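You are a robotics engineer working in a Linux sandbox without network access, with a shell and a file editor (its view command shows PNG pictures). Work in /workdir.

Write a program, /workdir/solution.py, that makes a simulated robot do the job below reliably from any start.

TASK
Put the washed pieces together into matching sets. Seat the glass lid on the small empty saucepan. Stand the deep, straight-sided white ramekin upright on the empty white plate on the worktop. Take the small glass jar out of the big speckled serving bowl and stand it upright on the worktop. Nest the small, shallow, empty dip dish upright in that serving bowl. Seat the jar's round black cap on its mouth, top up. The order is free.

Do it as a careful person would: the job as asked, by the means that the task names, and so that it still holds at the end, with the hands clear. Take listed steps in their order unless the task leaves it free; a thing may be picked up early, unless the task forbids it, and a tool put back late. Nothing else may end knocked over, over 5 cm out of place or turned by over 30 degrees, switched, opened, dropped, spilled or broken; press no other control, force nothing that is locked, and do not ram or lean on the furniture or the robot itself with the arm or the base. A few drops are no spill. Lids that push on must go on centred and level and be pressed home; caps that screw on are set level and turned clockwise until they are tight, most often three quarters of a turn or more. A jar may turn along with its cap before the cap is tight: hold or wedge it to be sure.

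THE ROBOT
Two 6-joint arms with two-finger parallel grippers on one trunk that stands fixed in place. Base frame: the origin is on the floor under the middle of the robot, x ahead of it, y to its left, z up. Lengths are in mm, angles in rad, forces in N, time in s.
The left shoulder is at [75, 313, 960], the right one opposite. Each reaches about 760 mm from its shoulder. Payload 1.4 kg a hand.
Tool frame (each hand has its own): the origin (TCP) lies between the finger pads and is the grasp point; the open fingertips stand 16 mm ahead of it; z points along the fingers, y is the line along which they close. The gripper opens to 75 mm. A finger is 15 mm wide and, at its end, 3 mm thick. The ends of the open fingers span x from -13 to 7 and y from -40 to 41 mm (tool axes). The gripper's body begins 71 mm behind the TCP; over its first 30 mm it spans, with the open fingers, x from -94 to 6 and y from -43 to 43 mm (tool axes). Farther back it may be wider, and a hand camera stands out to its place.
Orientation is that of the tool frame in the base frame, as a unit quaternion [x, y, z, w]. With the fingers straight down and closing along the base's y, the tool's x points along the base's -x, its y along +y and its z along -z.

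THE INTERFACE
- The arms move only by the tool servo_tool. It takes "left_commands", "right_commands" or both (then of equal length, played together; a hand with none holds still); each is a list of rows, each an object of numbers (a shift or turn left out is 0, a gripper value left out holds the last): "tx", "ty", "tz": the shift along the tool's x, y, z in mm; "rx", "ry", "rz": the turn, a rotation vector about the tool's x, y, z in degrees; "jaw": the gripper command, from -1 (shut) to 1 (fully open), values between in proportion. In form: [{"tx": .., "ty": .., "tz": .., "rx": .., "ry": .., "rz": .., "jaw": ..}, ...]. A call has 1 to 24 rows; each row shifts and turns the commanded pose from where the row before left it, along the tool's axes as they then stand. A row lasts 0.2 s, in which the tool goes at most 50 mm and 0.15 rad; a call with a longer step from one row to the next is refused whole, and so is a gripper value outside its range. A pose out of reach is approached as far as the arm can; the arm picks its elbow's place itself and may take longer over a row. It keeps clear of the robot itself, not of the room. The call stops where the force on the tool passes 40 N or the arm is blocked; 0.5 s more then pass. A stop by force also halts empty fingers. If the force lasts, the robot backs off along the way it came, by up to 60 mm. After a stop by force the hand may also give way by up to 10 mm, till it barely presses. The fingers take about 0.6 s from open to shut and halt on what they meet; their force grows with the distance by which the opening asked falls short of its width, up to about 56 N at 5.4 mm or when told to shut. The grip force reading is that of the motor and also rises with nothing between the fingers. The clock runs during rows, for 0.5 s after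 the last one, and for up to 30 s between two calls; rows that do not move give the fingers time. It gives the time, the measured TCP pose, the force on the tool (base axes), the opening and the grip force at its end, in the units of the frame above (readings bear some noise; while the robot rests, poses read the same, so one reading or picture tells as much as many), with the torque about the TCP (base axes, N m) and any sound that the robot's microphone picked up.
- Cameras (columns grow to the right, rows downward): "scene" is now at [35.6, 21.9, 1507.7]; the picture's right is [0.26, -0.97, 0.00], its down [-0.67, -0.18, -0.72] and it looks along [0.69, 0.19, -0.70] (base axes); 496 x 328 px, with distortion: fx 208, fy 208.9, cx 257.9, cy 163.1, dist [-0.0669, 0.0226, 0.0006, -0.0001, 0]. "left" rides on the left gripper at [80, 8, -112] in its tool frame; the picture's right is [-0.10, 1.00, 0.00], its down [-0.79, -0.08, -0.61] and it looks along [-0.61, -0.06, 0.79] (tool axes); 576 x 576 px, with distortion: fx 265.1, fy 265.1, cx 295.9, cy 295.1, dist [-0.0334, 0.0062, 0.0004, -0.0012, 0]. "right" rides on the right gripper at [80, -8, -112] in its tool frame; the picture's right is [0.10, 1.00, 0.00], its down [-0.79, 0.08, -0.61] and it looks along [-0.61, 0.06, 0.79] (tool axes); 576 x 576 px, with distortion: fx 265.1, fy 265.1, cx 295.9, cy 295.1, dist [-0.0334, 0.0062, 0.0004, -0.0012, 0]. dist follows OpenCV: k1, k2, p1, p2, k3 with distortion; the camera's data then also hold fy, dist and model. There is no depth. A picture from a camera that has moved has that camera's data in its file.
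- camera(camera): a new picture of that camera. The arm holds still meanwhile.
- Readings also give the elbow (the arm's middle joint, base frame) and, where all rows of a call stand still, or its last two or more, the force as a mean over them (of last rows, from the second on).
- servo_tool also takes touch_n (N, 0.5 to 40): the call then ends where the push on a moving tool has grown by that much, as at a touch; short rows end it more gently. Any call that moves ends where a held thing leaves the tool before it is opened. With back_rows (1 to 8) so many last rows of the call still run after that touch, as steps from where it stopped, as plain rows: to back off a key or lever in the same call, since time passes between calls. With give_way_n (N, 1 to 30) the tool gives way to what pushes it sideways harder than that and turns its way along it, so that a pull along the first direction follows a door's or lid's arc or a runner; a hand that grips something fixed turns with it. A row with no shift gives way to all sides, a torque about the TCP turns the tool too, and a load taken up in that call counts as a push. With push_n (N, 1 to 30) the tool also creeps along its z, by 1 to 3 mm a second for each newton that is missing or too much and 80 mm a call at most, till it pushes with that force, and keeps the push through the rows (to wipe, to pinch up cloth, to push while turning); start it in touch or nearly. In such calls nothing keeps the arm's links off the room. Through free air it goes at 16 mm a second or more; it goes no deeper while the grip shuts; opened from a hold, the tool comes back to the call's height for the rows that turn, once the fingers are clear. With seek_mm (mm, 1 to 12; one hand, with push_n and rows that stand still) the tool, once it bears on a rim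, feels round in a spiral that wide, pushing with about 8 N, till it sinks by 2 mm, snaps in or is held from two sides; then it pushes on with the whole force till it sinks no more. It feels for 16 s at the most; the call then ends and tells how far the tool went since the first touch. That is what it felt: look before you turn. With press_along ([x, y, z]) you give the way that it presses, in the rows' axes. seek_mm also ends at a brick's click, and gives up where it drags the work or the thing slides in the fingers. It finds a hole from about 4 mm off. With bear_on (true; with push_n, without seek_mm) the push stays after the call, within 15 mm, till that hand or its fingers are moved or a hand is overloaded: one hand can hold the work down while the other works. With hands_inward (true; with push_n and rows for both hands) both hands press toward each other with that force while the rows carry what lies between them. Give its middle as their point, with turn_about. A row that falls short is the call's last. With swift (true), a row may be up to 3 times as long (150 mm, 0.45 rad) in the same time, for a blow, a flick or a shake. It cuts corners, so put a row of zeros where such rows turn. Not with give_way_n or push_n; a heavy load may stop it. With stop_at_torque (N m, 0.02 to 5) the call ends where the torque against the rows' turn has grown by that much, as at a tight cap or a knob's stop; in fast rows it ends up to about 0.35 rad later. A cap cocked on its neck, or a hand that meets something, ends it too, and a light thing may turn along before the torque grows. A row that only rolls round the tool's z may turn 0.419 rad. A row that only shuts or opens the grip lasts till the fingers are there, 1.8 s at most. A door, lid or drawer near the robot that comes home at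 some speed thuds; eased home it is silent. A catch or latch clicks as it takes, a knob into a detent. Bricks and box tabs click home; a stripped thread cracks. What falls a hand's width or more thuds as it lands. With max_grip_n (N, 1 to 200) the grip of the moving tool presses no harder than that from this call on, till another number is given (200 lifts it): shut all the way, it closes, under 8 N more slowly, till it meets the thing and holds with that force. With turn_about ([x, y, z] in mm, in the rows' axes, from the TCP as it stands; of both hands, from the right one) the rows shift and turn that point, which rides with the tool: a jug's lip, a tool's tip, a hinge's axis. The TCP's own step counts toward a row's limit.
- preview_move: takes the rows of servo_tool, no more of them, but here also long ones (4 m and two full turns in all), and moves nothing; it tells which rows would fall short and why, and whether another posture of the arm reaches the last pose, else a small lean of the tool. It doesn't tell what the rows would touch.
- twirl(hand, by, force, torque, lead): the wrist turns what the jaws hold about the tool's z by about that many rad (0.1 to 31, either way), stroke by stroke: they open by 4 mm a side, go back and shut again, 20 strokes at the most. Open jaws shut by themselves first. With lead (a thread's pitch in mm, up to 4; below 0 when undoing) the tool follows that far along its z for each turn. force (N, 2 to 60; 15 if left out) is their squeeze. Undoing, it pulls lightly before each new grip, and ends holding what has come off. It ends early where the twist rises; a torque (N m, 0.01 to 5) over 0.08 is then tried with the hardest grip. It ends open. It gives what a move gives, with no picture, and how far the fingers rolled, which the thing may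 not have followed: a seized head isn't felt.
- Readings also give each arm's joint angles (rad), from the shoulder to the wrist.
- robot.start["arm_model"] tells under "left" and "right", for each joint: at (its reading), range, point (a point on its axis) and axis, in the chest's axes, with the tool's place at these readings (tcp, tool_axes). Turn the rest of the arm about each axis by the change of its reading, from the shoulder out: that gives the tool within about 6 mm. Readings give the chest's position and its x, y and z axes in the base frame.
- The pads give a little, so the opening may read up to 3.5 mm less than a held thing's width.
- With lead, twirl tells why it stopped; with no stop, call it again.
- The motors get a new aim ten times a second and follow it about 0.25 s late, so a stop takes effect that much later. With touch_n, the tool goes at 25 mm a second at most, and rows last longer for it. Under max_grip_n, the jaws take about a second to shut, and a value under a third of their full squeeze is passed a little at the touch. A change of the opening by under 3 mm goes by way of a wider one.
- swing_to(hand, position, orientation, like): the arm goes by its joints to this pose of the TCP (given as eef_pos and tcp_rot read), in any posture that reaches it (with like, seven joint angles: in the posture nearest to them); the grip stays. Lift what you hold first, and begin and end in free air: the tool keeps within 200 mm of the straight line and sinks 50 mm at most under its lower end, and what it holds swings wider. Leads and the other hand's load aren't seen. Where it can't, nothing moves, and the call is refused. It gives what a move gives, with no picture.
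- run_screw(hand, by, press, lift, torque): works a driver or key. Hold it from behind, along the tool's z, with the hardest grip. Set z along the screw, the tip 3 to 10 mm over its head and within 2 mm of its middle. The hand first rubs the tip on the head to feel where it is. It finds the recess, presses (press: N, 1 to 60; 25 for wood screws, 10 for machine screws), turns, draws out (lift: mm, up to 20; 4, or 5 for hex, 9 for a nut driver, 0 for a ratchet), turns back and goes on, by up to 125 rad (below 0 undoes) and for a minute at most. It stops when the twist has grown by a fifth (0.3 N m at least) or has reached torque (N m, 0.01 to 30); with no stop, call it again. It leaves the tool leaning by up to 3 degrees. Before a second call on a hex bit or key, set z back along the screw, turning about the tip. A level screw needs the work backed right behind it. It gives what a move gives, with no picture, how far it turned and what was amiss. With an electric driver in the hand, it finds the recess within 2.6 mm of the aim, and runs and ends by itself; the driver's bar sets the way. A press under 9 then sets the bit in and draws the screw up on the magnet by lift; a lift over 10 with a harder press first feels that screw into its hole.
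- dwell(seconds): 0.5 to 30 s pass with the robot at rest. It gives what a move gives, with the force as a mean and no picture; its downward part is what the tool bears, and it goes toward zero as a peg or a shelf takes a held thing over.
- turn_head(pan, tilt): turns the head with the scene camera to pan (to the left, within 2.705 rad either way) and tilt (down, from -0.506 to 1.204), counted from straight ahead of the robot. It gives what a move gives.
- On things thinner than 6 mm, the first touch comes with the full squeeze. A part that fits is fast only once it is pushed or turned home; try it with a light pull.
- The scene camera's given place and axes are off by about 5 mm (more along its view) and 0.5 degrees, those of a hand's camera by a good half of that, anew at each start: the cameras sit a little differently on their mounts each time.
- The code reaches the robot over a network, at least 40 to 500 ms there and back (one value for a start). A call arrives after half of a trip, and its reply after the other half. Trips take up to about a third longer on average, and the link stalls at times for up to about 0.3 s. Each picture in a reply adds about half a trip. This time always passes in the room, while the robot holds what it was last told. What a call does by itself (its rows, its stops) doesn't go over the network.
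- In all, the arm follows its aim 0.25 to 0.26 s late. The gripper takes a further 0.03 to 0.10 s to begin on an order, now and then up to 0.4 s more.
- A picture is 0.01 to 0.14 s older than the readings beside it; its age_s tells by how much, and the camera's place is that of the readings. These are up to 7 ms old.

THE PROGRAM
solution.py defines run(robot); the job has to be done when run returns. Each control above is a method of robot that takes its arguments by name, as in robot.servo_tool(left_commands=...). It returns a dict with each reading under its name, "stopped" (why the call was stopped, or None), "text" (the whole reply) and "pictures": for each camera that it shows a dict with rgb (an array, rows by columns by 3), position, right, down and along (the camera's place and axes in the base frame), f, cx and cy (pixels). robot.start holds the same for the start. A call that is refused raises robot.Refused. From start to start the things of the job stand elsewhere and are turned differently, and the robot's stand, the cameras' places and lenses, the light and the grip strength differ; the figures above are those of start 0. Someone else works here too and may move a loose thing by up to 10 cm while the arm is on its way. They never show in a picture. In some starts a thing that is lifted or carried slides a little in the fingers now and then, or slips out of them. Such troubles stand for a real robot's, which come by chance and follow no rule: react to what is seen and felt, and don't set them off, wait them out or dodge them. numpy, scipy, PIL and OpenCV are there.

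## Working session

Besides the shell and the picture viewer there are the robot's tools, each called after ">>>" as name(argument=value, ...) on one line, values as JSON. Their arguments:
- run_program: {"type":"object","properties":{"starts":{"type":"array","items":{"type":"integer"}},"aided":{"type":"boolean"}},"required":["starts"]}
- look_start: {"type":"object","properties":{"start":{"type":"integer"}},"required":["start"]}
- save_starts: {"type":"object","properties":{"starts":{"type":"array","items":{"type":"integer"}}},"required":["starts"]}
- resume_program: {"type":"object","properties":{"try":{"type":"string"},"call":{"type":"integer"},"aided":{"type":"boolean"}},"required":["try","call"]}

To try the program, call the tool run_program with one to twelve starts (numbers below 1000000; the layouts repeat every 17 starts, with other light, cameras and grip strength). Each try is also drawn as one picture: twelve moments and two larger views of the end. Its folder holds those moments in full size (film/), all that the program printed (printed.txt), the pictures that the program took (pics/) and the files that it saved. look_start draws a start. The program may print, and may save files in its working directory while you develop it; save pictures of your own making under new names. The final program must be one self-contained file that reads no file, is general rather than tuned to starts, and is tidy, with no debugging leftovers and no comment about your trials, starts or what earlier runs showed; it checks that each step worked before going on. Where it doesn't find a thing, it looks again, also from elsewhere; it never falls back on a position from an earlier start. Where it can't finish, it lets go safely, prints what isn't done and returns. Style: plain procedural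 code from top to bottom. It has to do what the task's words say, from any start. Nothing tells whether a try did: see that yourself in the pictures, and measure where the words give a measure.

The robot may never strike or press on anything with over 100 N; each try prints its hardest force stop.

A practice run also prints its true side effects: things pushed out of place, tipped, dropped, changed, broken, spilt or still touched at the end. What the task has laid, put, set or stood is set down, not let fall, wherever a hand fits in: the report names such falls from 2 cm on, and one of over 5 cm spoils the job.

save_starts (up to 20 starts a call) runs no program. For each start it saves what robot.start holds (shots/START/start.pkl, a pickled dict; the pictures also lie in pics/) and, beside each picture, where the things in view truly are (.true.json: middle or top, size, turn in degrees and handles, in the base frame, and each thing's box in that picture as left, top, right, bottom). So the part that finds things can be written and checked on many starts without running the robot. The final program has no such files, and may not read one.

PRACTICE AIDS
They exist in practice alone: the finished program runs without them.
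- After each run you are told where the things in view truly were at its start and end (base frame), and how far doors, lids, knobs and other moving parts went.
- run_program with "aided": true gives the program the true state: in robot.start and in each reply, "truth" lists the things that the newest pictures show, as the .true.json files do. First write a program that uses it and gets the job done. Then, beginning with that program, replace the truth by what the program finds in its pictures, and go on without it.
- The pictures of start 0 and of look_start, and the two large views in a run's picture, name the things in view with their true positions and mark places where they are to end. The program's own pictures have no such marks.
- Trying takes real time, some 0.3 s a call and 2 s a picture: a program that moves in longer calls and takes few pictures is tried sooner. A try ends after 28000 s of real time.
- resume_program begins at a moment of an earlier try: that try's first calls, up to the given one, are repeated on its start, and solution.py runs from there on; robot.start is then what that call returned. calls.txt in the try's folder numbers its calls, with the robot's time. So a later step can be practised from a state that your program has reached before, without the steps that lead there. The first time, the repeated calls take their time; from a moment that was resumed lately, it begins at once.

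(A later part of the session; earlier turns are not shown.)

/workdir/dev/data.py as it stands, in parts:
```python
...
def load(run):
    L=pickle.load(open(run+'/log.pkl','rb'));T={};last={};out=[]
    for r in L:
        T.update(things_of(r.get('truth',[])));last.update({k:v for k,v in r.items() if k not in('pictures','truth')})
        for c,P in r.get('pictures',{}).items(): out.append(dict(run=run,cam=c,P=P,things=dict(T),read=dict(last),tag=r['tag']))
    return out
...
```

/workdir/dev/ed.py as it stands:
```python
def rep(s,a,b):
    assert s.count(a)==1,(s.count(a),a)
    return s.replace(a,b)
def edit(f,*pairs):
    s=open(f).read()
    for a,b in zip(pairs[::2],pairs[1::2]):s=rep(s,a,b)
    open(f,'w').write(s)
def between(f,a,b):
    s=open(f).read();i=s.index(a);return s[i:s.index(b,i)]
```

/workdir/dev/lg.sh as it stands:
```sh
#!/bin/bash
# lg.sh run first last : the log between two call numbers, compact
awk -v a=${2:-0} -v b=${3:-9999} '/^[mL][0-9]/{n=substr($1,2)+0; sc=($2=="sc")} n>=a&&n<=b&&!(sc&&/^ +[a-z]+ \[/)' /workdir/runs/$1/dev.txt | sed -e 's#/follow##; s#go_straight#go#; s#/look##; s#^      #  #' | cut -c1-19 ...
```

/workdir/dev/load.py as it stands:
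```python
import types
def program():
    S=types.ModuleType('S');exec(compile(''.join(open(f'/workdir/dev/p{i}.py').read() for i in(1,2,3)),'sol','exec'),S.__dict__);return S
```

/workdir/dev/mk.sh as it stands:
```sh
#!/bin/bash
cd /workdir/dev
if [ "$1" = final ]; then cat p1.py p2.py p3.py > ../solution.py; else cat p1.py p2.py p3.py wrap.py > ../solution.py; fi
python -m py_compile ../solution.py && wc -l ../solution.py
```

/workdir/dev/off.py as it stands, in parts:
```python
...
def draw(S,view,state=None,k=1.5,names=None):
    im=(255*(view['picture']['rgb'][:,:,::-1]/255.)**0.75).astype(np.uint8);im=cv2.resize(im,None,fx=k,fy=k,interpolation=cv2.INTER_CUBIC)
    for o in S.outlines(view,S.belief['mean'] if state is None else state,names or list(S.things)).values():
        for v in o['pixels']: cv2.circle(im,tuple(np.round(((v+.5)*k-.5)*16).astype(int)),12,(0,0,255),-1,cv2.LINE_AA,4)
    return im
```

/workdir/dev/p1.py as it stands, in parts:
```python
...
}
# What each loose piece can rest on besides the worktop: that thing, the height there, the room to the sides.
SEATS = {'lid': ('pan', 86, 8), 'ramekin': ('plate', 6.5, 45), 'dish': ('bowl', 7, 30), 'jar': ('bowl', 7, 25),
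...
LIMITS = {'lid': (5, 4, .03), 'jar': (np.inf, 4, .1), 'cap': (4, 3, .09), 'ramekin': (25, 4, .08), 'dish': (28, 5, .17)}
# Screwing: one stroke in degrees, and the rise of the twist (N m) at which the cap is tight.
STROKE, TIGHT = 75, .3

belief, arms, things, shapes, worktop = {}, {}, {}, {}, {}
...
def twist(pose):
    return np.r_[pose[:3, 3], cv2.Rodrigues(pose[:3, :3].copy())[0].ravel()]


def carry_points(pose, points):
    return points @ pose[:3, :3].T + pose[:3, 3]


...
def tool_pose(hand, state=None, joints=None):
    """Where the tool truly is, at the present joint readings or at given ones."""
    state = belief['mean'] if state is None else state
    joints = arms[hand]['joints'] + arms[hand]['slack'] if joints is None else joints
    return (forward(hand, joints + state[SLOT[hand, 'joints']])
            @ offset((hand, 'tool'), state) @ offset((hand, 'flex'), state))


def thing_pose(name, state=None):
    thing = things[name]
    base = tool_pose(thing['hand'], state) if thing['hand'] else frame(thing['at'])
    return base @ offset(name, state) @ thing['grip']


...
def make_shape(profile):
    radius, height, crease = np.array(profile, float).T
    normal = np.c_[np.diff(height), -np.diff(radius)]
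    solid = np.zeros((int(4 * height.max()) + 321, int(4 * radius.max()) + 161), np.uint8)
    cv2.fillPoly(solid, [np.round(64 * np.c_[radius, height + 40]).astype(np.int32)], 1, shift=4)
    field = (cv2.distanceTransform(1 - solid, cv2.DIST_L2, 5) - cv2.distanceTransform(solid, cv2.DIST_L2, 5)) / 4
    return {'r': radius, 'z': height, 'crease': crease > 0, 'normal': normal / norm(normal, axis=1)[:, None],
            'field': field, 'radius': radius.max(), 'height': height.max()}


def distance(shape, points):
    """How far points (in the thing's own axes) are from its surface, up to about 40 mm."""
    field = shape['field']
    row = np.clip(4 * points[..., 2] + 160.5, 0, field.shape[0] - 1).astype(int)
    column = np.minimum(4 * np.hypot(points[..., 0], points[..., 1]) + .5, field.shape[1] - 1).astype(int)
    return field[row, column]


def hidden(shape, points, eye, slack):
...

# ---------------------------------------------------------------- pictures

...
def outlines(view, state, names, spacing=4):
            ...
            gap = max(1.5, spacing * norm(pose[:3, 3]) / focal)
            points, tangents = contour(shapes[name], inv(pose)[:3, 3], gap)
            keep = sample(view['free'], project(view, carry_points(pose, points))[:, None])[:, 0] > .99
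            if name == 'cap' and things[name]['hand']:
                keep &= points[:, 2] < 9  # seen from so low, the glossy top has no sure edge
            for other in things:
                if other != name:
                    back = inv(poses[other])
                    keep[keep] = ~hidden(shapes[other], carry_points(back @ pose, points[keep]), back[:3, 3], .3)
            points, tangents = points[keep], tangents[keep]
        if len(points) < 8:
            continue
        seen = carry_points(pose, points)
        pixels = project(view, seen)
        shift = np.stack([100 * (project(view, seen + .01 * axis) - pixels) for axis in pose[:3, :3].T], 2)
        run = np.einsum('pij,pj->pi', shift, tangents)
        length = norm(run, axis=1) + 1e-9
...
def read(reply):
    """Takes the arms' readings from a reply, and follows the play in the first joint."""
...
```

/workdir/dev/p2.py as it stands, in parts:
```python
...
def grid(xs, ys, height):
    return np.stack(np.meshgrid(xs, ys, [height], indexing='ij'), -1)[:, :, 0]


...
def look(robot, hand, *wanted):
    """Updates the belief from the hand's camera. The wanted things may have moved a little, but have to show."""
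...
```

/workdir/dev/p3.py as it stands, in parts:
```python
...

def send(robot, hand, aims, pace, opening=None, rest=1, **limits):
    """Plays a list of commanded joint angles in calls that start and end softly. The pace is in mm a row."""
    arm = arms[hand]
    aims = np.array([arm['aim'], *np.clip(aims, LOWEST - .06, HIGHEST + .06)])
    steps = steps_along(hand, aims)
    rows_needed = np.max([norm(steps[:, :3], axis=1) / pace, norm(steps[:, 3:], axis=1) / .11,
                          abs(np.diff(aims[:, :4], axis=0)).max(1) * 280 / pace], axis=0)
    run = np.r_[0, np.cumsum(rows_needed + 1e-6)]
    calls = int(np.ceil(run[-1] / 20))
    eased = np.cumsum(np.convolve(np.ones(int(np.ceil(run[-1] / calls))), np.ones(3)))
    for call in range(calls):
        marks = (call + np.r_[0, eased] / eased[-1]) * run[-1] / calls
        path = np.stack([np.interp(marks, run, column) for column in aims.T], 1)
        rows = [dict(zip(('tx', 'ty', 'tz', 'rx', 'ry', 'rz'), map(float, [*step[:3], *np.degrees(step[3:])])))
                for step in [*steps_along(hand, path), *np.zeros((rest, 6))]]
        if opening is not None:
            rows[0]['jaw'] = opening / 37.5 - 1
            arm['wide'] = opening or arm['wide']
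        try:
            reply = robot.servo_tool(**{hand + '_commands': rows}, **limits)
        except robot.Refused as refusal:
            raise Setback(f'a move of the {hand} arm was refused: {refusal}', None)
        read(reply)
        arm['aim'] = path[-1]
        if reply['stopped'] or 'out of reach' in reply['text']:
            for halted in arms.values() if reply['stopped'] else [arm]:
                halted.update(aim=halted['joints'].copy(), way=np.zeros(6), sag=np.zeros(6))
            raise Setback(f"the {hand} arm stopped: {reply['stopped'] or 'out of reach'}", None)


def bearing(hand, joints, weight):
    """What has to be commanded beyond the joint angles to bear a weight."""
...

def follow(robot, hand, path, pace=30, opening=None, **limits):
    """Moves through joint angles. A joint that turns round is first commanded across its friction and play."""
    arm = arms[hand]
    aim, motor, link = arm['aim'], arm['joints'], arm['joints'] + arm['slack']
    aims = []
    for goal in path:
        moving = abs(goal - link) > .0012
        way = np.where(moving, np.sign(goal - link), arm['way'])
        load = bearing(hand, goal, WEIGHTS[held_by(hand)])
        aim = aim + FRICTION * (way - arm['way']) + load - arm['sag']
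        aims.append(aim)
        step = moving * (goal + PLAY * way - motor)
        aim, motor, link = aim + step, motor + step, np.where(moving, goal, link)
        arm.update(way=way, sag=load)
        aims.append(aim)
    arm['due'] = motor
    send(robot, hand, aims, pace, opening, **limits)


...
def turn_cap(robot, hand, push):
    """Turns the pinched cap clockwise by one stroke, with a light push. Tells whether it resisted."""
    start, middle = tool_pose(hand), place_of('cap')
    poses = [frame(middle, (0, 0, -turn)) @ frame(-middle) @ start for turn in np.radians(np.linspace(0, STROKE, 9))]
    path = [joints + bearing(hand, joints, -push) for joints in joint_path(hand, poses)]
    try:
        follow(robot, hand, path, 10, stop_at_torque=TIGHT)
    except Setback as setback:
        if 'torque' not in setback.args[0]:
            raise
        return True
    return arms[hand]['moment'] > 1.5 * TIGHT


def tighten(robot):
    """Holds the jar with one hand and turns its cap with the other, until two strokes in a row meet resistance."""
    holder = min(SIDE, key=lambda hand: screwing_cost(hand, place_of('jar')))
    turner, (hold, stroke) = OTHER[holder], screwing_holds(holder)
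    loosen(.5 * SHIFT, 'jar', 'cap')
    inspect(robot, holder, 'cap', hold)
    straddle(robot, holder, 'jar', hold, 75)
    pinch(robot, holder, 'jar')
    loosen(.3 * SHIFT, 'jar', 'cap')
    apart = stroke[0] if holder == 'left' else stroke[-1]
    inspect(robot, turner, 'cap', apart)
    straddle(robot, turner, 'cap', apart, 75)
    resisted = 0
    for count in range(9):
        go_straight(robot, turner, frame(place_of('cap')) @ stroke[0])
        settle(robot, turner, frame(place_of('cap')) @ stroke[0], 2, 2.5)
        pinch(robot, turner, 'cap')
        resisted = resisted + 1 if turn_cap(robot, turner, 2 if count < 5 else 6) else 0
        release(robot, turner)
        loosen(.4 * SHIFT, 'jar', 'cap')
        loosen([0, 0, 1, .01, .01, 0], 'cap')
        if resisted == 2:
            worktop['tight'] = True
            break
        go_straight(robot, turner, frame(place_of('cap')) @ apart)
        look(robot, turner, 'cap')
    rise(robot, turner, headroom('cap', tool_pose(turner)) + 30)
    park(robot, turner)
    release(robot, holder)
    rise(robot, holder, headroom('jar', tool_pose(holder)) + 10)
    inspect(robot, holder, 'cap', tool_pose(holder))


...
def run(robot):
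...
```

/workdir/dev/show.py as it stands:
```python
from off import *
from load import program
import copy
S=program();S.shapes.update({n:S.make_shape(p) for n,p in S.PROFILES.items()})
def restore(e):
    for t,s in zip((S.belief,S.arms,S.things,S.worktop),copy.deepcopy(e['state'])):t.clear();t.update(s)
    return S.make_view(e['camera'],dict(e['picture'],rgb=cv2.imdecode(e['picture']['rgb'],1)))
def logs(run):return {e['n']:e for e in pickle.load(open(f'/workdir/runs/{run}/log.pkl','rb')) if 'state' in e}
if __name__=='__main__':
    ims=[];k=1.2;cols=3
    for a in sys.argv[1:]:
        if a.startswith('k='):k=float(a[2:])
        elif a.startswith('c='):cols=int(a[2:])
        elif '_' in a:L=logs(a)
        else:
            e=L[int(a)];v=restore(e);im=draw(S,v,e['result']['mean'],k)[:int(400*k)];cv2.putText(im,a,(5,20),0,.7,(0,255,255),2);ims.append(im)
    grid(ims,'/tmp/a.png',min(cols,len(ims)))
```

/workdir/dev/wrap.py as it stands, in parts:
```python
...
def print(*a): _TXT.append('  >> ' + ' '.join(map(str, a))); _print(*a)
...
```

```bash
cd /workdir/dev; export OMP_NUM_THREADS=1; cat > /tmp/e.py <<'E'
from ed import *
edit('p1.py', """# Screwing: one stroke in degrees, and the rise of the twist (N m) at which the cap is tight.
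STROKE, TIGHT = 75, .3""", """# Screwing: one stroke in degrees, and the twist (N m) at which the cap is tight.
STROKE, TIGHT = 75, .6""")
edit('p3.py', '''def send(robot, hand, aims, pace, opening=None, rest=1, **limits):
    """Plays a list of commanded joint angles in calls that start and end softly. The pace is in mm a row."""''',
'''def send(robot, hand, aims, pace, opening=None, rest=1, most_twist=None):
    """Plays a list of commanded joint angles in calls that start and end softly. The pace is in mm a row.

    With a limit on the twist about the upright axis, it goes in small bits and ends where that is passed.
    """''',
"calls = int(np.ceil(run[-1] / 20))", "calls = int(np.ceil(run[-1] / (2 if most_twist else 20)))",
"robot.servo_tool(**{hand + '_commands': rows}, **limits)", "robot.servo_tool(**{hand + '_commands': rows})",
"""{reply['stopped'] or 'out of reach'}", None)
""", """{reply['stopped'] or 'out of reach'}", None)
        if most_twist and arm['moment'] > most_twist:
            break
""",
"def follow(robot, hand, path, pace=30, opening=None, **limits):", "def follow(robot, hand, path, pace=30, opening=None, most_twist=None):",
"send(robot, hand, aims, pace, opening, **limits)", "send(robot, hand, aims, pace, opening, most_twist=most_twist)",
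'''with a light push. Tells whether it resisted."""''', '''with a light push. Tells whether it resisted early on."""''',
"""    try:
        follow(robot, hand, path, 10, stop_at_torque=TIGHT)
    except Setback as setback:
        if 'torque' not in setback.args[0]:
            raise
        return True
    return arms[hand]['moment'] > 1.5 * TIGHT
""", """    follow(robot, hand, path, 10, most_twist=TIGHT)
    return arms[hand]['moment'] > TIGHT and np.degrees(norm(twist(inv(start) @ tool_pose(hand))[3:])) < STROKE / 2
""",
"""until two strokes in a row meet resistance.""", """stroke by stroke, until that resists.""",
"""    resisted = 0
""", "",
"""        resisted = resisted + 1 if turn_cap(robot, turner, 2 if count < 5 else 6) else 0
""", """        worktop['tight'] = turn_cap(robot, turner, 2 if count < 5 else 6)
""",
"""        if resisted == 2:
            worktop['tight'] = True
            break
""", """        if worktop['tight']:
            break
""")
E
python /tmp/e.py; ./mk.sh; ./lg.sh 017_start0 0 125 | cut -c1-230 | grep -v "^m.*park" | head -90
```

```text
1466 ../solution.py
m1 t4 l leave_start [229 559 1078] short[-0.9 -1.3 -1.5] F[1 1 1] o75.0/0
m2 t8 r leave_start [228 -561 1078] short[-2.1 -0.7 -2.0] F[-2 3 -3] o75.0/0
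L3 sc search/search_scene/search_scene d2/0.0 bow 0.78/87 pla 0.78/32 pan 0.65/66 lid 0.54/104 jar 0.59/31 cap 0.84/12 ram 0.61/56 dis 0.76/42
m4 t15 l move/find_grasp/inspect/travel [268 623 1212] short[-1.5 1.6 -0.4] F[-0 -2 -5] o75.0/0
m5 t18 l move/find_grasp/inspect/travel [429 319 1181] short[-0.7 -3.4 2.3] F[3 1 4] o75.0/0
m6 t22 l move/find_grasp/inspect/travel [431 322 1036] short[1.0 -0.1 0.9] F[4 0 3] o75.0/0
L8 le move/find_grasp/inspect/look d9/4.0 lid* 0.72/275 gain [116] MOVED | lid [482.0 332.9 900.0] t0.0 err[4.0 5.9 -0.0] tt0
m9 t28 l move/pick_up/straddle/travel [477 334 993] short[-0.9 1.7 0.3] F[1 1 1] o75.0/0
m10 t29 l move/pick_up/straddle/go [478 333 981] short[-0.0 0.4 0.1] F[0 1 2] o75.0/0
L12 le move/pick_up/straddle/look d3/0.4 lid* 0.68/349 gain [1] | lid [482.3 333.4 900.0] t0.0 err[4.3 6.4 -0.0] tt0
m13 t34 l move/pick_up/straddle/settle/go [476 332 977] short[-1.7 -1.6 -4.1] F[-3 0 -1] o75.0/0
m14 t35 l move/pick_up/straddle/settle/go [477 334 980] short[-1.1 0.7 -1.0] F[0 0 -2] o75.0/0
m15 t37 l move/pick_up/straddle/go [481 333 956] short[2.8 0.3 3.8] F[-0 0 3] o75.0/0
L17 le move/pick_up/straddle/look d1/0.2 lid* 0.65/421 gain [0] | lid [482.1 333.3 900.0] t0.0 err[4.1 6.3 0.0] tt0
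m18 t42 l move/pick_up/straddle/settle/go [478 334 951] short[0.4 0.7 -0.8] F[2 1 1] o75.0/0
m19 t44 l move/pick_up/pinch/set_fingers [478 334 951] short[0.4 0.7 -0.8] F[0 0 2] o40.0/56
m20 t47 l move/pick_up/go [475 333 983] short[-3.1 -0.8 -3.7] F[0 1 -5] o40.0/56
L22 le move/pick_up/look d1/0.3 pla 0.44/67 lid* 0.61/398 gain [-2] | lid [477.0 333.4 931.0] t1.6 err[3.9 7.2 1.0] tt2
  !! call 23 stopped in row 8 (left hand): the held thing left the tool; the commanded pose is now the measured one ['stopped in row 8 (left hand): the held thing left the tool; the commande
m23 t52 l move/set_down/travel [483 333 1067] short[9.1 0.7 12.7] F[0 0 2] o0.0/27
  >> Setback: the left arm stopped: stopped in row 8 (left hand): the held thing left the tool; the commanded pose is now the measured one.
m25 t54 l recover/free_hand/release [483 333 1067] short[9.1 0.7 12.7] F[0 -0 1] o0.0/27
m26 t57 l recover/free_hand/release/set_fingers [483 333 1067] short[9.0 1.5 12.7] F[1 -0 0] o75.0/0
m27 t58 l recover/free_hand/rise [483 333 1075] short[-0.3 -0.0 -1.7] F[-3 -0 -3] o75.0/0
L29 sc search/search_scene/search_scene d1/0.0 bow 0.78/87 pla 0.78/32 pan 0.65/66 jar 0.59/30 cap 0.83/12 ram 0.61/53 dis 0.77/42 lid 0.58/104
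m30 t66 l move/find_grasp/inspect/travel [426 318 1038] short[-1.7 1.1 2.8] F[3 1 0] o75.0/0
L32 le move/find_grasp/inspect/look d1/0.2 lid* 0.72/318 gain [7] | lid [478.0 330.4 900.0] t0.0 err[3.0 6.4 -0.0] tt0
m33 t71 l move/pick_up/straddle/travel [474 330 992] short[0.2 0.0 -0.6] F[-1 -1 2] o75.0/0
m34 t73 l move/pick_up/straddle/go [473 331 982] short[-0.1 0.4 1.1] F[1 -0 2] o75.0/0
L36 le move/pick_up/straddle/look d1/0.2 lid* 0.71/338 gain [-0] | lid [478.5 330.6 900.0] t0.0 err[3.5 6.6 -0.0] tt0
m37 t78 l move/pick_up/straddle/go [474 330 951] short[0.1 -1.0 -1.1] F[0 1 2] o75.0/0
L39 le move/pick_up/straddle/look d0/0.1 lid* 0.65/411 gain [-0] | lid [478.2 330.7 900.0] t0.0 err[3.2 6.7 0.0] tt0
m40 t83 l move/pick_up/pinch/set_fingers [474 330 951] short[0.1 -0.7 -1.1] F[-1 0 2] o40.0/56
m41 t86 l move/pick_up/go [470 329 981] short[-3.5 -0.6 -4.9] F[1 0 -6] o40.0/56
L43 le move/pick_up/look d1/0.1 lid* 0.61/397 gain [-1] | lid [473.0 329.9 930.0] t1.4 err[2.7 6.8 -0.0] tt1
m44 t91 l move/set_down/travel [471 329 1054] short[1.1 0.0 1.3] F[2 -0 -5] o40.0/56
m45 t95 l move/set_down/travel [628 334 1081] short[-1.6 2.0 -0.5] F[-7 1 -6] o39.8/55
L47 le move/set_down/look d1/0.2 pan* 0.45/40 lid* 0.62/399 gain [116 56] MOVED | lid [632.1 335.7 1027.3] t2.6 err[2.1 7.4 4.2] tt2 | pan [688.2 337.5 900.0] t0.0 err[2.2 8.5 -2.2] tt0
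m48 t101 l move/set_down/travel [681 336 1102] short[0.4 -0.6 18.3] F[3 -2 2] o39.8/55
m49 t104 l move/set_down/go [685 337 1048] short[0.9 -0.6 -6.6] F[2 -1 -2] o39.8/55
m50 t106 l move/set_down/settle/go [684 337 1051] short[0.2 0.2 -3.8] F[-6 0 -4] o39.8/54
L52 le move/set_down/look d2/0.1 pan* 0.32/122 lid* 0.65/398 gain [-0 19] MOVED | lid [688.3 337.7 996.5] t0.8 err[5.7 7.7 6.5] tt1 | pan [692.8 336.6 900.0] t0.0 err[6.8 7.6 -2.2] tt0
  >> Setback: the pan is not where it was thought to be.
m54 t112 l recover/free_hand/put_aside/travel [681 338 1060] short[-3.4 -0.1 -10.0] F[-6 0 -6] o39.8/55
m55 t117 l recover/free_hand/put_aside/travel [477 331 1075] short[3.1 1.0 5.1] F[3 -0 -1] o39.6/53
m56 t120 l recover/free_hand/put_aside/travel [474 329 1000] short[-0.4 -0.5 2.3] F[0 0 -0] o39.6/53
m57 t124 l recover/free_hand/put_aside/lower/go [477 330 959] short[3.2 0.2 5.6] F[-1 -1 1] o39.6/53
m58 t126 l recover/free_hand/put_aside/lower/lean_down [477 329 958] short[3.5 -0.4 5.9] F[0 -1 1] o39.6/53
m59 t128 l recover/free_hand/put_aside/lower/lean_down [477 331 958] short[3.3 1.4 6.0] F[2 -1 3] o39.6/53
m60 t129 l recover/free_hand/put_aside/lower/lean_down [477 330 957] short[3.5 -0.6 5.4] F[-1 -0 3] o39.6/53
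m61 t131 l recover/free_hand/put_aside/lower/lean_down [477 330 957] short[3.1 0.3 5.8] F[0 0 3] o39.6/53
m62 t133 l recover/free_hand/put_aside/let_go/release [477 329 957] short[3.5 -0.2 6.2] F[-1 0 1] o39.6/53
m63 t135 l recover/free_hand/put_aside/let_go/release/set_fingers [477 330 957] short[3.5 0.0 6.2] F[-0 0 1] o74.6/0
m64 t137 l recover/free_hand/put_aside/let_go/rise [475 329 987] short[-2.3 -1.0 -3.3] F[0 2 -3] o74.6/0
m65 t138 l recover/free_hand/release [475 330 987] short[-2.4 0.3 -3.3] F[2 0 -1] o74.6/0
m66 t140 l recover/free_hand/release/set_fingers [475 330 987] short[-2.4 0.3 -3.3] F[1 -0 0] o74.6/0
m67 t143 l recover/free_hand/rise [474 330 1037] short[-0.4 -0.9 -3.1] F[-0 -0 -3] o74.6/0
L69 sc search/search_scene/search_scene d1/0.1 bow 0.78/87 pla 0.78/32 jar 0.59/31 cap 0.83/12 ram 0.60/53 dis 0.77/42 lid 0.66/102 pan 0.65/66
m70 t151 l move/find_grasp/inspect/travel [451 330 1035] short[2.1 1.4 1.0] F[3 1 1] o74.6/0
L72 le move/find_grasp/inspect/look d2/0.2 lid* 0.72/281 gain [-0] | lid [483.6 332.8 899.8] t0.1 err[5.6 5.8 -0.2] tt0
m73 t156 l move/pick_up/straddle/travel [477 332 993] short[-1.8 -0.4 1.0] F[2 -2 1] o74.6/0
m74 t158 l move/pick_up/straddle/go [478 332 979] short[-0.8 -0.7 -1.7] F[2 -1 2] o74.6/0
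L76 le move/pick_up/straddle/look d2/0.1 lid* 0.69/356 gain [0] | lid [483.6 333.2 900.1] t0.1 err[5.5 6.2 0.1] tt0
m77 t163 l move/pick_up/straddle/go [480 333 954] short[0.8 0.3 1.6] F[-0 1 3] o74.6/0
L79 le move/pick_up/straddle/look d1/0.1 lid* 0.65/418 gain [0] | lid [483.3 333.6 900.3] t0.2 err[5.3 6.6 0.3] tt0
m80 t168 l move/pick_up/pinch/set_fingers [480 333 953] short[1.0 0.6 0.9] F[-1 0 1] o40.0/56
m81 t171 l move/pick_up/go [476 333 983] short[-3.4 -0.6 -5.2] F[-3 -0 -6] o40.0/56
L83 le move/pick_up/look d1/0.1 lid* 0.62/397 gain [0] | lid [478.1 333.3 930.4] t1.5 err[3.9 6.2 0.4] tt1
m84 t176 l move/set_down/travel [475 333 1053] short[-0.3 -0.0 -2.0] F[-0 0 -6] o40.0/56
m85 t179 l move/set_down/travel [630 330 1088] short[-2.1 -1.6 4.5] F[-8 1 -6] o40.0/56
L87 le move/set_down/look d3/0.2 lid* 0.61/396 pan* 0.61/84 gain [5 3] | lid [634.6 329.3 1033.4] t0.3 err[4.5 6.4 2.4] tt0 | pan [690.7 335.8 900.0] t0.0 err[4.8 6.8 -2.1] tt0
m88 t186 l move/set_down/travel [683 334 1092] short[0.0 -1.3 8.0] F[4 1 2] o40.0/56
m89 t188 l move/set_down/go [687 337 1052] short[0.1 1.9 -2.5] F[-6 -1 -5] o40.0/57
L91 le move/set_down/look d1/0.0 lid* 0.66/396 pan* 0.37/128 gain [1 12] MOVED | lid [690.9 337.2 999.7] t0.3 err[7.0 6.2 4.7] tt1 | pan [692.9 335.5 900.0] t0.0 err[6.9 6.5 -2.1] tt0
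  >> Setback: the pan is not where it was thought to be.
m93 t195 l recover/free_hand/put_aside/travel [687 337 1061] short[0.3 0.0 -8.6] F[-7 0 -6] o40.0/56
m94 t199 l recover/free_hand/put_aside/travel [484 333 1075] short[4.9 -0.1 5.5] F[4 -0 -0] o40.0/56
m95 t202 l recover/free_hand/put_aside/travel [480 335 999] short[0.8 1.9 1.3] F[-1 0 -1] o40.0/56
m96 t206 l recover/free_hand/put_aside/lower/go [478 331 952] short[-1.3 -2.0 -1.1] F[-1 -1 -2] o40.0/56
m97 t208 l recover/free_hand/put_aside/lower/lean_down [478 331 952] short[3.5 0.0 6.1] F[-2 0 0] o40.0/56
m98 t210 l recover/free_hand/put_aside/let_go/release [478 332 952] short[3.4 1.1 6.1] F[-1 0 1] o40.0/56
m99 t212 l recover/free_hand/put_aside/let_go/release/set_fingers [478 332 952] short[3.4 1.1 6.1] F[-1 0 1] o75.0/0
m100 t214 l recover/free_hand/put_aside/let_go/rise [477 331 987] short[-0.7 -0.1 -3.8] F[1 -1 -3] o75.0/0
m101 t216 l recover/free_hand/release [478 331 986] short[-0.4 0.8 -4.3] F[0 -1 -1] o75.0/0
m102 t218 l recover/free_hand/release/set_fingers [478 331 986] short[-0.4 0.8 -4.3] F[0 -1 1] o75.0/0
m103 t220 l recover/free_hand/rise [478 331 1036] short[0.6 0.1 -4.4] F[-0 -1 -3] o75.0/0
L105 sc search/search_scene/search_scene d0/0.0 bow 0.78/87 pla 0.78/32 jar 0.60/30 cap 0.83/12 ram 0.60/53 dis 0.77/42 lid 0.65/102
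L107 sc search/search_scene/search_scene d3/0.2 bow 0.78/86 pla 0.72/35 jar 0.55/29 cap 0.82/13 ram 0.53/56 dis 0.77/40 lid 0.61/106
L109 sc search/search_scene/search_scene d1/0.2 bow 0.76/92 pla 0.74/35 jar 0.58/33 cap 0.83/12 ram 0.57/56 dis 0.76/44 lid 0.64/102
L111 sc search/search_scene/search_scene d0/0.0 bow 0.77/87 pla 0.77/32 jar 0.61/32 cap 0.83/12 ram 0.57/52 dis 0.78/42 lid 0.62/101Traceback (most recent call last):
  File "/tmp/e.py", line 1, in <module>
    from ed import *
ModuleNotFoundError: No module named 'ed'
```

```bash
cd /workdir/dev; export OMP_NUM_THREADS=1; PYTHONPATH=. python /tmp/e.py; ./mk.sh; python show.py k=1.3 c=2 017_start0 47 52 87 91; cat off.py | head -60
```

```text
1464 ../solution.py
# offline helpers
import pickle,sys,time,numpy as np,cv2
from data import things_of
from grid import grid
np.set_printoptions(precision=1,suppress=True,linewidth=220)
def draw(S,view,state=None,k=1.5,names=None):
    im=(255*(view['picture']['rgb'][:,:,::-1]/255.)**0.75).astype(np.uint8);im=cv2.resize(im,None,fx=k,fy=k,interpolation=cv2.INTER_CUBIC)
    for o in S.outlines(view,S.belief['mean'] if state is None else state,names or list(S.things)).values():
        for v in o['pixels']: cv2.circle(im,tuple(np.round(((v+.5)*k-.5)*16).astype(int)),12,(0,0,255),-1,cv2.LINE_AA,4)
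    return im
```

View /tmp/a.png

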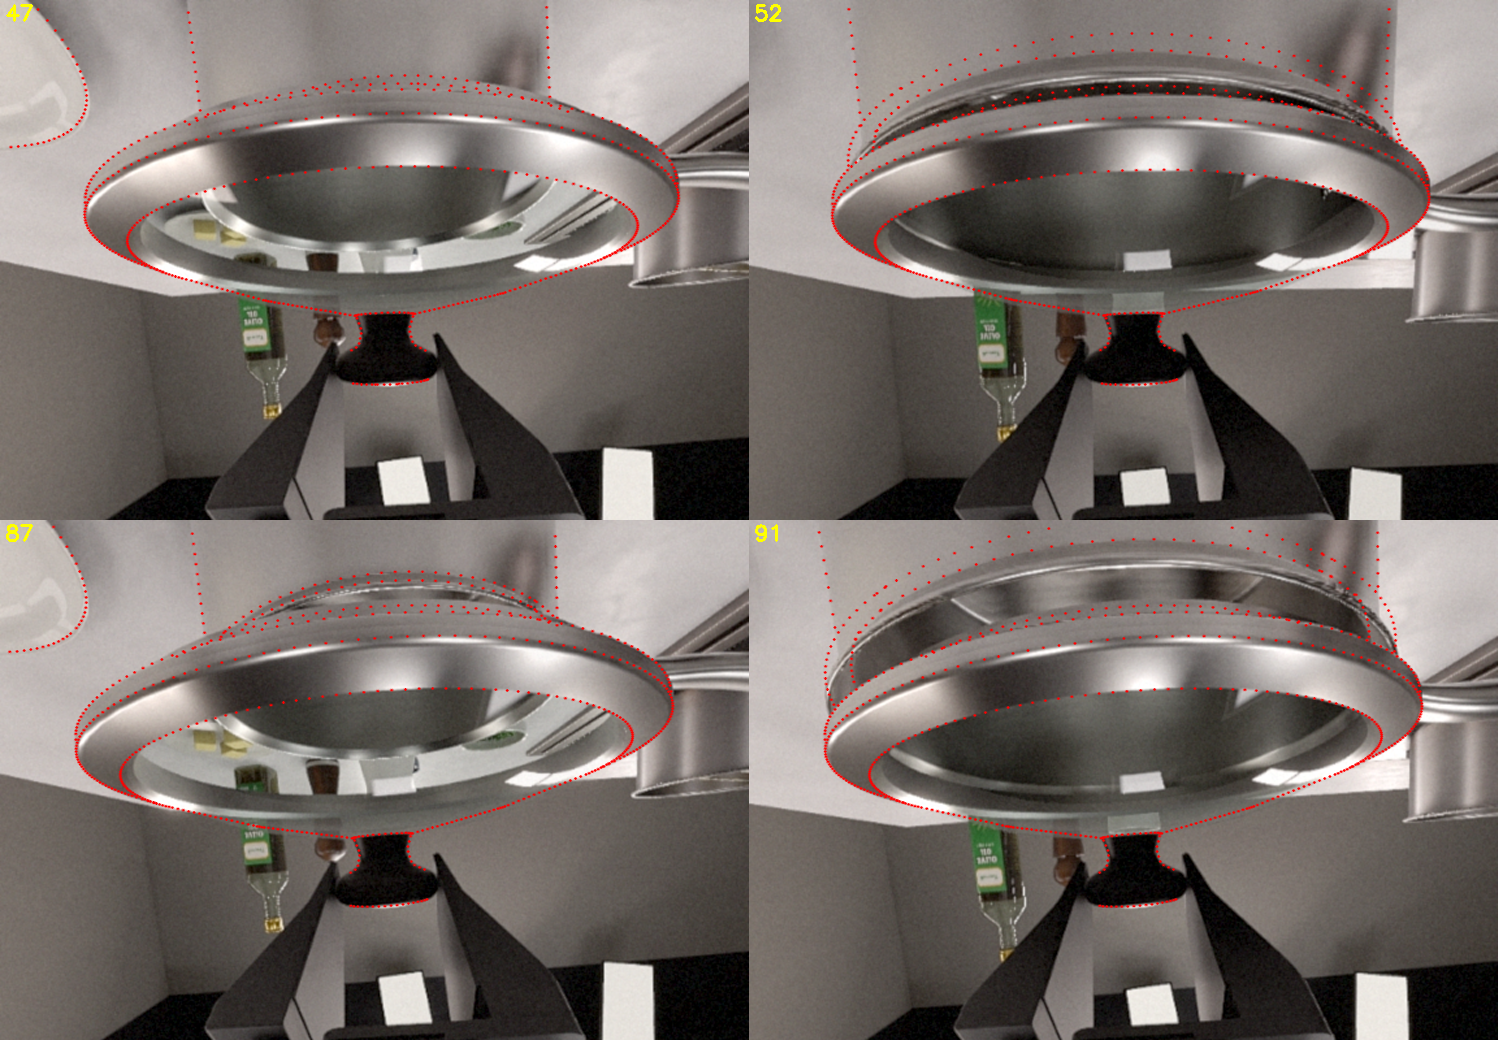

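```bash
cd /workdir/dev; export OMP_NUM_THREADS=1; python - <<'E'
from ed import *
edit('p1.py', '''# What each loose piece can rest on''', '''# The radii between which things show through the lid.
GLASS = (22, 78)
# What each loose piece can rest on''',
'''    return {'r': radius, 'z': height, 'crease': crease > 0, 'normal': normal / norm(normal, axis=1)[:, None],
            'field': field, 'radius': radius.max(), 'height': height.max()}
''', '''    return {'r': radius, 'z': height, 'crease': crease > 0, 'normal': normal / norm(normal, axis=1)[:, None],
            'field': field, 'radius': radius.max(), 'height': height.max()}


def opaque_part(name):
    """The shape that hides what lies behind a thing."""
    if name != 'lid':
        return shapes[name]
    field = shapes[name]['field'].copy()
    field[:, 4 * GLASS[0]:4 * GLASS[1]] = 9
    return {**shapes[name], 'field': field}
''',
"~hidden(shapes[other], carry_points(back @ pose, points[keep]), back[:3, 3], .3)", "~hidden(opaque_part(other), carry_points(back @ pose, points[keep]), back[:3, 3], .3)")
E
./mk.sh; cat load.py; cat > replay.py <<'E'
# replay.py RUN first last : repeats the looks of a run with the present code
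from show import *
class Fake:
    def dwell(s,**k): return s.rep
    def camera(s,camera): return {'pictures':{camera:s.pic}}
def replay(run,a,b,pre=None,verbose=True,ims=None,k=1.2):
    LOG=pickle.load(open(f'/workdir/runs/{run}/log.pkl','rb'));R=Fake();out=[]
    for e in LOG:
        if e['n']<a or e['n']>b: continue
        if e['n']==a: restore(e);first=True
        elif 'left_joint angles' in e['rep']: S.read(e['rep'])
        if 'state' not in e or e['camera']=='scene': continue
        pic=dict(e['picture'],rgb=cv2.imdecode(e['picture']['rgb'],1))
        R.pic=pic;R.rep=[l for l in LOG if l['n']==e['n']-1][0]['rep']
        if pre: pre(e)
        last=[];f=S.fit
        def fit(view,loose=None):
            r=f(view,loose);last.append((view,r));return r
        S.fit=fit;msg=''
        try: S.look(R,e['camera'],*e['wanted'])
        except S.Setback as s: msg=s.args[0]
        S.fit=f
        view=last[0][0];r=next((r for _,r in last if r['mean'] is S.belief['mean']),last[-1][1])
        line=f"L{e['n']} {e['where'][-32:]} gain{np.array([x['score']-last[0][1]['score'] for _,x in last[1:]])}";errs={}
        for n in e['wanted']:
            p=S.thing_pose(n,r['mean']);err=S.carry_points(p,np.array([0,0,S.shapes[n]['height']/2]))-e['true'][n][0];errs[n]=err
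            s=r['support'].get(n,(0,0));line+=f" | {n} {s[0]:.2f}/{s[1]:.0f} err{err} t{np.degrees(np.arccos(min(p[2,2],1))):.1f}/{e['true'][n][1]}"+('' if e['true'][n][2]==e['n'] else ' old')
        if len(errs)==2: x,y=errs.values();line+=f' rel{x-y}'
        if verbose: print(line,msg)
        out.append((e['n'],errs,msg))
        if ims is not None: im=draw(S,view,r['mean'],k)[:int(400*k)];cv2.putText(im,str(e['n']),(5,20),0,.7,(0,255,255),2);ims.append(im)
    return out
if __name__=='__main__':
    ims=[];a=sys.argv[1:]
    while a: replay(a[0],int(a[1]),int(a[2]),ims=ims);a=a[3:]
    grid(ims,'/tmp/a.png',min(3,len(ims)))
E
python replay.py 017_start0 47 52 017_start0 87 91; grep -n "set_down/look\|Setback" ../runs/017_start10/dev.txt | head -14 | cut -c1-210
```

```text
1475 ../solution.py
import types
def program():
    S=types.ModuleType('S');exec(compile(''.join(open(f'/workdir/dev/p{i}.py').read() for i in(1,2,3)),'sol','exec'),S.__dict__);return S
L47 move/set_down/look/look gain[110.4  39.4] | lid 0.62/399 err[ 3.5  5.7 -0.1] t2.4/2 | pan 0.57/102 err[ 6.8  8.1 -2.2] t0.0/0 rel[-3.4 -2.3  2.1] 
L52 move/set_down/look/look gain[ 0.2 -3.1] | lid 0.66/396 err[6.8 6.8 2.7] t0.9/1 | pan 0.54/174 err[ 6.6  7.6 -2.2] t0.0/0 rel[ 0.3 -0.8  4.9] 
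L87 move/set_down/look/look gain[ 0.8 -0.6] | lid 0.61/397 err[ 5.5  5.7 -0.8] t0.4/0 | pan 0.67/143 err[ 5.4  5.5 -2.1] t0.0/0 rel[0.2 0.1 1.3] 
L91 move/set_down/look/look gain[ 0.8 -0.1] | lid 0.66/396 err[ 7.2  5.2 -1.3] t0.7/1 | pan 0.63/186 err[ 6.8  5.2 -2.1] t0.0/0 rel[ 0.5 -0.   0.9] 
26:  >> Setback: the left arm stopped: stopped in row 10 (left hand): the held thing left the tool; the commanded pose is now the measured one.
45:  >> Setback: the lid is not where it was thought to be.
70:L54 le move/set_down/look/look d8/0.5 pan* 0.71/156 lid* 0.73/252 gain [2 1] | lid [677.9 42.2 1050.3] t4.9 err[-5.3 -6.8 -0.8] tt4 | pan [729.3 12.5 900.1] t0.0 err[-0.7 -15.5 -2.0] tt0
73:L58 le move/set_down/look/look d0/0.0 pan* 0.27/62 lid* 0.71/91 gain [6 -2] MOVED | lid [728.3 12.1 999.6] t0.6 err[-6.4 -6.9 -2.4] tt1 | pan [730.1 12.5 900.1] t0.0 err[0.1 -15.5 -2.0] tt0
74:  >> Setback: the pan is not where it was thought to be.
107:L88 le move/set_down/look/look d4/0.6 lid* 0.72/276 pan* 0.61/222 gain [1 13] | lid [678.0 42.1 1043.5] t1.0 err[-5.5 -6.8 -1.5] tt1 | pan [728.7 18.7 900.0] t0.0 err[-1.2 -9.3 -2.2] tt0
112:L94 le move/set_down/look/look d2/0.1 lid* 0.66/116 pan* 0.58/82 gain [-10 -20] | lid [728.0 17.5 1000.2] t0.1 err[-7.0 -5.5 -1.8] tt1 | pan [728.8 18.5 900.0] t0.0 err[-1.2 -9.5 -2.2] tt0
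115:L98 le move/set_down/look/look d0/0.1 lid* 0.22/114 pan* 0.40/106 gain [1 19] MOVED | lid [731.1 18.4 988.3] t1.2 err[-7.4 -5.4 -4.7] tt1 | pan [734.8 14.6 900.0] t0.0 err[4.8 -13.5 -2.2] tt0
116:  >> Setback: the lid is not where it was thought to be.
154:L135 ri move/set_down/look/look d4/0.3 pla* 0.64/92 ram* 0.73/184 gain [-1 -0] | ramekin [676.2 -210.2 954.0] t0.4 err[0.1 -8.4 0.0] tt1 | plate [681.9 -213.1 899.8] t0.0 err[1.9 -8.1 -0.2] tt0
157:L139 ri move/set_down/look/look d1/0.2 pla* 0.71/102 ram* 0.68/184 gain [1 -1] | ramekin [683.2 -214.0 926.4] t0.4 err[-1.9 -9.0 0.4] tt0 | plate [680.1 -214.2 899.8] t0.1 err[0.1 -9.2 -0.2] tt0
160:L143 ri move/set_down/look/look d2/0.1 pla* 0.70/118 ram* 0.68/184 gain [-0 3] | ramekin [679.5 -214.9 906.9] t0.2 err[-2.4 -8.9 -0.1] tt1 | plate [679.5 -214.2 899.8] t0.1 err[-0.5 -9.2 -0.2] tt0
195:L176 ri move/set_down/look/look d4/0.5 jar* 0.65/143 gain [5] | jar [463.8 -111.2 946.1] t0.7 err[-2.7 -7.0 1.1] tt1
198:L180 ri move/set_down/look/look d1/0.2 jar* 0.65/143 gain [-0] | jar [467.5 -104.3 920.0] t0.1 err[-2.5 -6.4 1.0] tt1
```

```bash
cd /workdir/dev; export OMP_NUM_THREADS=1; python replay.py 017_start10 54 58 017_start10 88 98;  ./lg.sh 017_start10 0 60 | cut -c1-200 | grep -v "^m.*\(park\|release\)" | sed -n '3,50p'
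```

```text
L54 move/set_down/look/look gain[  1.6 -38.6] | lid 0.73/252 err[-5.4 -6.8 -0.8] t4.9/4 | pan 0.71/156 err[ -0.7 -15.7  -2. ] t0.0/0 rel[-4.7  8.8  1.2] 
L58 move/set_down/look/look gain[ 5.5 -5.5] | lid 0.73/86 err[-6.5 -6.9 -2. ] t0.6/1 | pan 0.25/56 err[ -1.4 -13.7  -2. ] t0.0/0 rel[-5.2  6.8  0.1] the pan is not where it was thought to be
L88 move/set_down/look/look gain[ 17.7 -66.9] | lid 0.72/274 err[-5.  -7.  -1.5] t0.8/1 | pan 0.69/224 err[-5.6 -8.6 -2.2] t0.0/0 rel[0.5 1.7 0.7] 
L94 move/set_down/look/look gain[ 0.8 -3.3] | lid 0.72/96 err[-6.9 -5.7 -0.5] t0.3/1 | pan 0.75/63 err[-5.8 -8.4 -2.2] t0.0/0 rel[-1.1  2.7  1.7] 
L98 move/set_down/look/look gain[ 2.2 25. ] | lid 0.19/96 err[-7.8 -5.4 -3.9] t0.3/1 | pan 0.52/79 err[  0.9 -17.3  -2.2] t0.0/0 rel[-8.7 11.9 -1.7] the lid is not where it was thought to be
L3 sc search/search_scene/search_scene d6/0.1 bow 0.71/87 pla 0.81/35 pan 0.63/78 lid 0.66/126 jar 0.52/29 cap 0.83/12 ram 0.63/60 dis 0.68/42
m4 t15 l move/find_grasp/inspect/travel [268 620 1212] short[-0.3 -1.5 -0.7] F[-1 -2 -4] o74.9/0
m5 t20 l move/find_grasp/inspect/travel [428 57 1181] short[0.9 -1.6 1.8] F[-4 5 -6] o74.9/0
m6 t25 l move/find_grasp/inspect/travel [444 46 1037] short[1.5 -0.2 1.9] F[4 -4 2] o74.9/0
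L8 le move/find_grasp/inspect/look d7/4.8 bow 0.12/98 pla 0.34/98 lid* 0.50/283 jar 0.07/21 cap 0.12/28 ram 0.28/104 gain [-5] | lid [474.4 28.9 900.0] t0.0 err[3.5 -18.0 -0.0] tt0
m9 t32 l move/pick_up/straddle/travel [470 30 990] short[-0.1 -0.5 1.0] F[3 -2 -0] o74.9/0
m10 t34 l move/pick_up/straddle/go [470 30 978] short[-0.7 -0.1 1.3] F[-0 -2 3] o74.9/0
L12 le move/pick_up/straddle/look d10/0.6 lid* 0.46/261 cap 0.41/16 gain [-2] | lid [474.6 30.5 900.1] t0.0 err[3.6 -16.5 0.1] tt0
m13 t39 l move/pick_up/straddle/settle/go [471 33 975] short[-0.1 1.0 -2.2] F[-1 -0 -3] o74.9/0
m14 t41 l move/pick_up/straddle/go [471 32 952] short[0.7 0.3 1.8] F[0 -1 1] o74.9/0
m15 t44 l move/pick_up/pinch/set_fingers [472 33 953] short[1.2 0.8 2.7] F[-1 0 2] o38.2/57
  !! call 16 stopped in row 10 (left hand): the held thing left the tool; the commanded pose is now the measured one ['stopped in row 10 (left hand): the held thing left the tool; the comman
m16 t46 l move/pick_up/go [476 28 999] short[4.6 -4.4 11.3] F[-1 0 1] o0.0/42
  >> Setback: the left arm stopped: stopped in row 10 (left hand): the held thing left the tool; the commanded pose is now the measured one.
m22 t57 l recover/free_hand/rise [476 28 1034] short[0.1 -0.1 -6.1] F[0 -0 -3] o74.9/0
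L25 sc search/search_scene/search_scene d2/0.0 bow 0.72/90 pla 0.81/35 pan 0.65/78 lid 0.65/126 jar 0.50/29 cap 0.82/12 ram 0.64/60 dis 0.68/42
m26 t70 l move/find_grasp/inspect/travel [444 49 1030] short[0.6 -0.6 -5.2] F[1 -0 1] o74.9/0
L28 le move/find_grasp/inspect/look d3/1.7 bow 0.29/119 pla 0.19/95 lid* 0.59/298 jar 0.42/22 cap 0.09/29 ram 0.42/79 gain [9] | lid [473.3 35.1 900.0] t0.1 err[2.3 -16.9 0.0] tt0
m29 t76 l move/pick_up/straddle/travel [469 37 988] short[0.1 0.6 -0.7] F[3 -2 -1] o74.9/0
m30 t78 l move/pick_up/straddle/go [470 36 980] short[0.6 -0.4 2.6] F[-0 -0 2] o74.9/0
L32 le move/pick_up/straddle/look d0/0.5 bow 0.31/46 lid* 0.40/342 ram 0.01/13 gain [2] MOVED | lid [474.8 35.0 900.0] t0.1 err[3.8 -17.0 -0.0] tt0
  >> Setback: the lid is not where it was thought to be.
m36 t89 l recover/free_hand/rise [470 37 1035] short[-0.0 -0.3 -5.0] F[0 -0 -3] o74.9/0
L38 sc search/search_scene/search_scene d1/0.0 bow 0.73/90 pla 0.80/35 pan 0.65/78 jar 0.53/29 cap 0.83/12 ram 0.62/60 dis 0.68/42 lid 0.65/125
m39 t100 l move/find_grasp/inspect/travel [442 51 1028] short[0.1 0.9 -7.2] F[0 -0 1] o74.9/0
L41 le move/find_grasp/inspect/look d4/2.9 lid* 0.70/316 gain [0] | lid [471.5 39.7 900.0] t0.0 err[0.5 -12.3 -0.0] tt0
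m42 t107 l move/pick_up/straddle/travel [469 41 990] short[1.1 -0.2 1.0] F[3 -2 -1] o74.9/0
m43 t109 l move/pick_up/straddle/go [467 40 979] short[-0.7 -1.2 1.6] F[0 0 3] o74.9/0
L45 le move/pick_up/straddle/look d3/1.2 ram 0.32/14 lid* 0.49/347 gain [-25] | lid [473.6 39.6 899.9] t0.0 err[2.6 -12.4 -0.1] tt0
m46 t114 l move/pick_up/straddle/go [470 42 950] short[0.3 0.7 -0.6] F[0 0 2] o74.9/0
m47 t116 l move/pick_up/pinch/set_fingers [470 42 950] short[0.4 0.7 -0.7] F[-0 -0 1] o39.0/60
m48 t119 l move/pick_up/go [470 42 980] short[0.2 1.1 -5.0] F[1 -0 -6] o39.0/59
L50 le move/pick_up/look d0/0.0 bow 0.41/16 ram 0.29/16 lid* 0.74/252 gain [99] MOVED | lid [460.9 44.6 925.5] t1.5 err[-7.3 -7.5 -2.5] tt1
m51 t125 l move/set_down/travel [469 42 1028] short[-0.0 0.0 0.9] F[1 -0 -6] o39.0/60
m52 t129 l move/set_down/travel [680 39 1097] short[-2.2 0.2 5.9] F[-7 2 -5] o39.0/60
L54 le move/set_down/look d8/0.5 pan* 0.71/156 lid* 0.73/252 gain [2 1] | lid [677.9 42.2 1050.3] t4.9 err[-5.3 -6.8 -0.8] tt4 | pan [729.3 12.5 900.1] t0.0 err[-0.7 -15.5 -2.0] tt0
m55 t135 l move/set_down/travel [730 13 1088] short[0.1 0.7 2.7] F[-10 6 -6] o39.0/60
m56 t137 l move/set_down/go [736 9 1055] short[-0.4 -0.7 -0.6] F[1 -1 -1] o39.0/59
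L58 le move/set_down/look d0/0.0 pan* 0.27/62 lid* 0.71/91 gain [6 -2] MOVED | lid [728.3 12.1 999.6] t0.6 err[-6.4 -6.9 -2.4] tt1 | pan [730.1 12.5 900.1] t0.0 err[0.1 -15.5 -2.0] tt0
  >> Setback: the pan is not where it was thought to be.
m60 t144 l recover/free_hand/put_aside/travel [734 9 1059] short[2.5 0.5 -12.3] F[0 0 -4] o39.0/60
```

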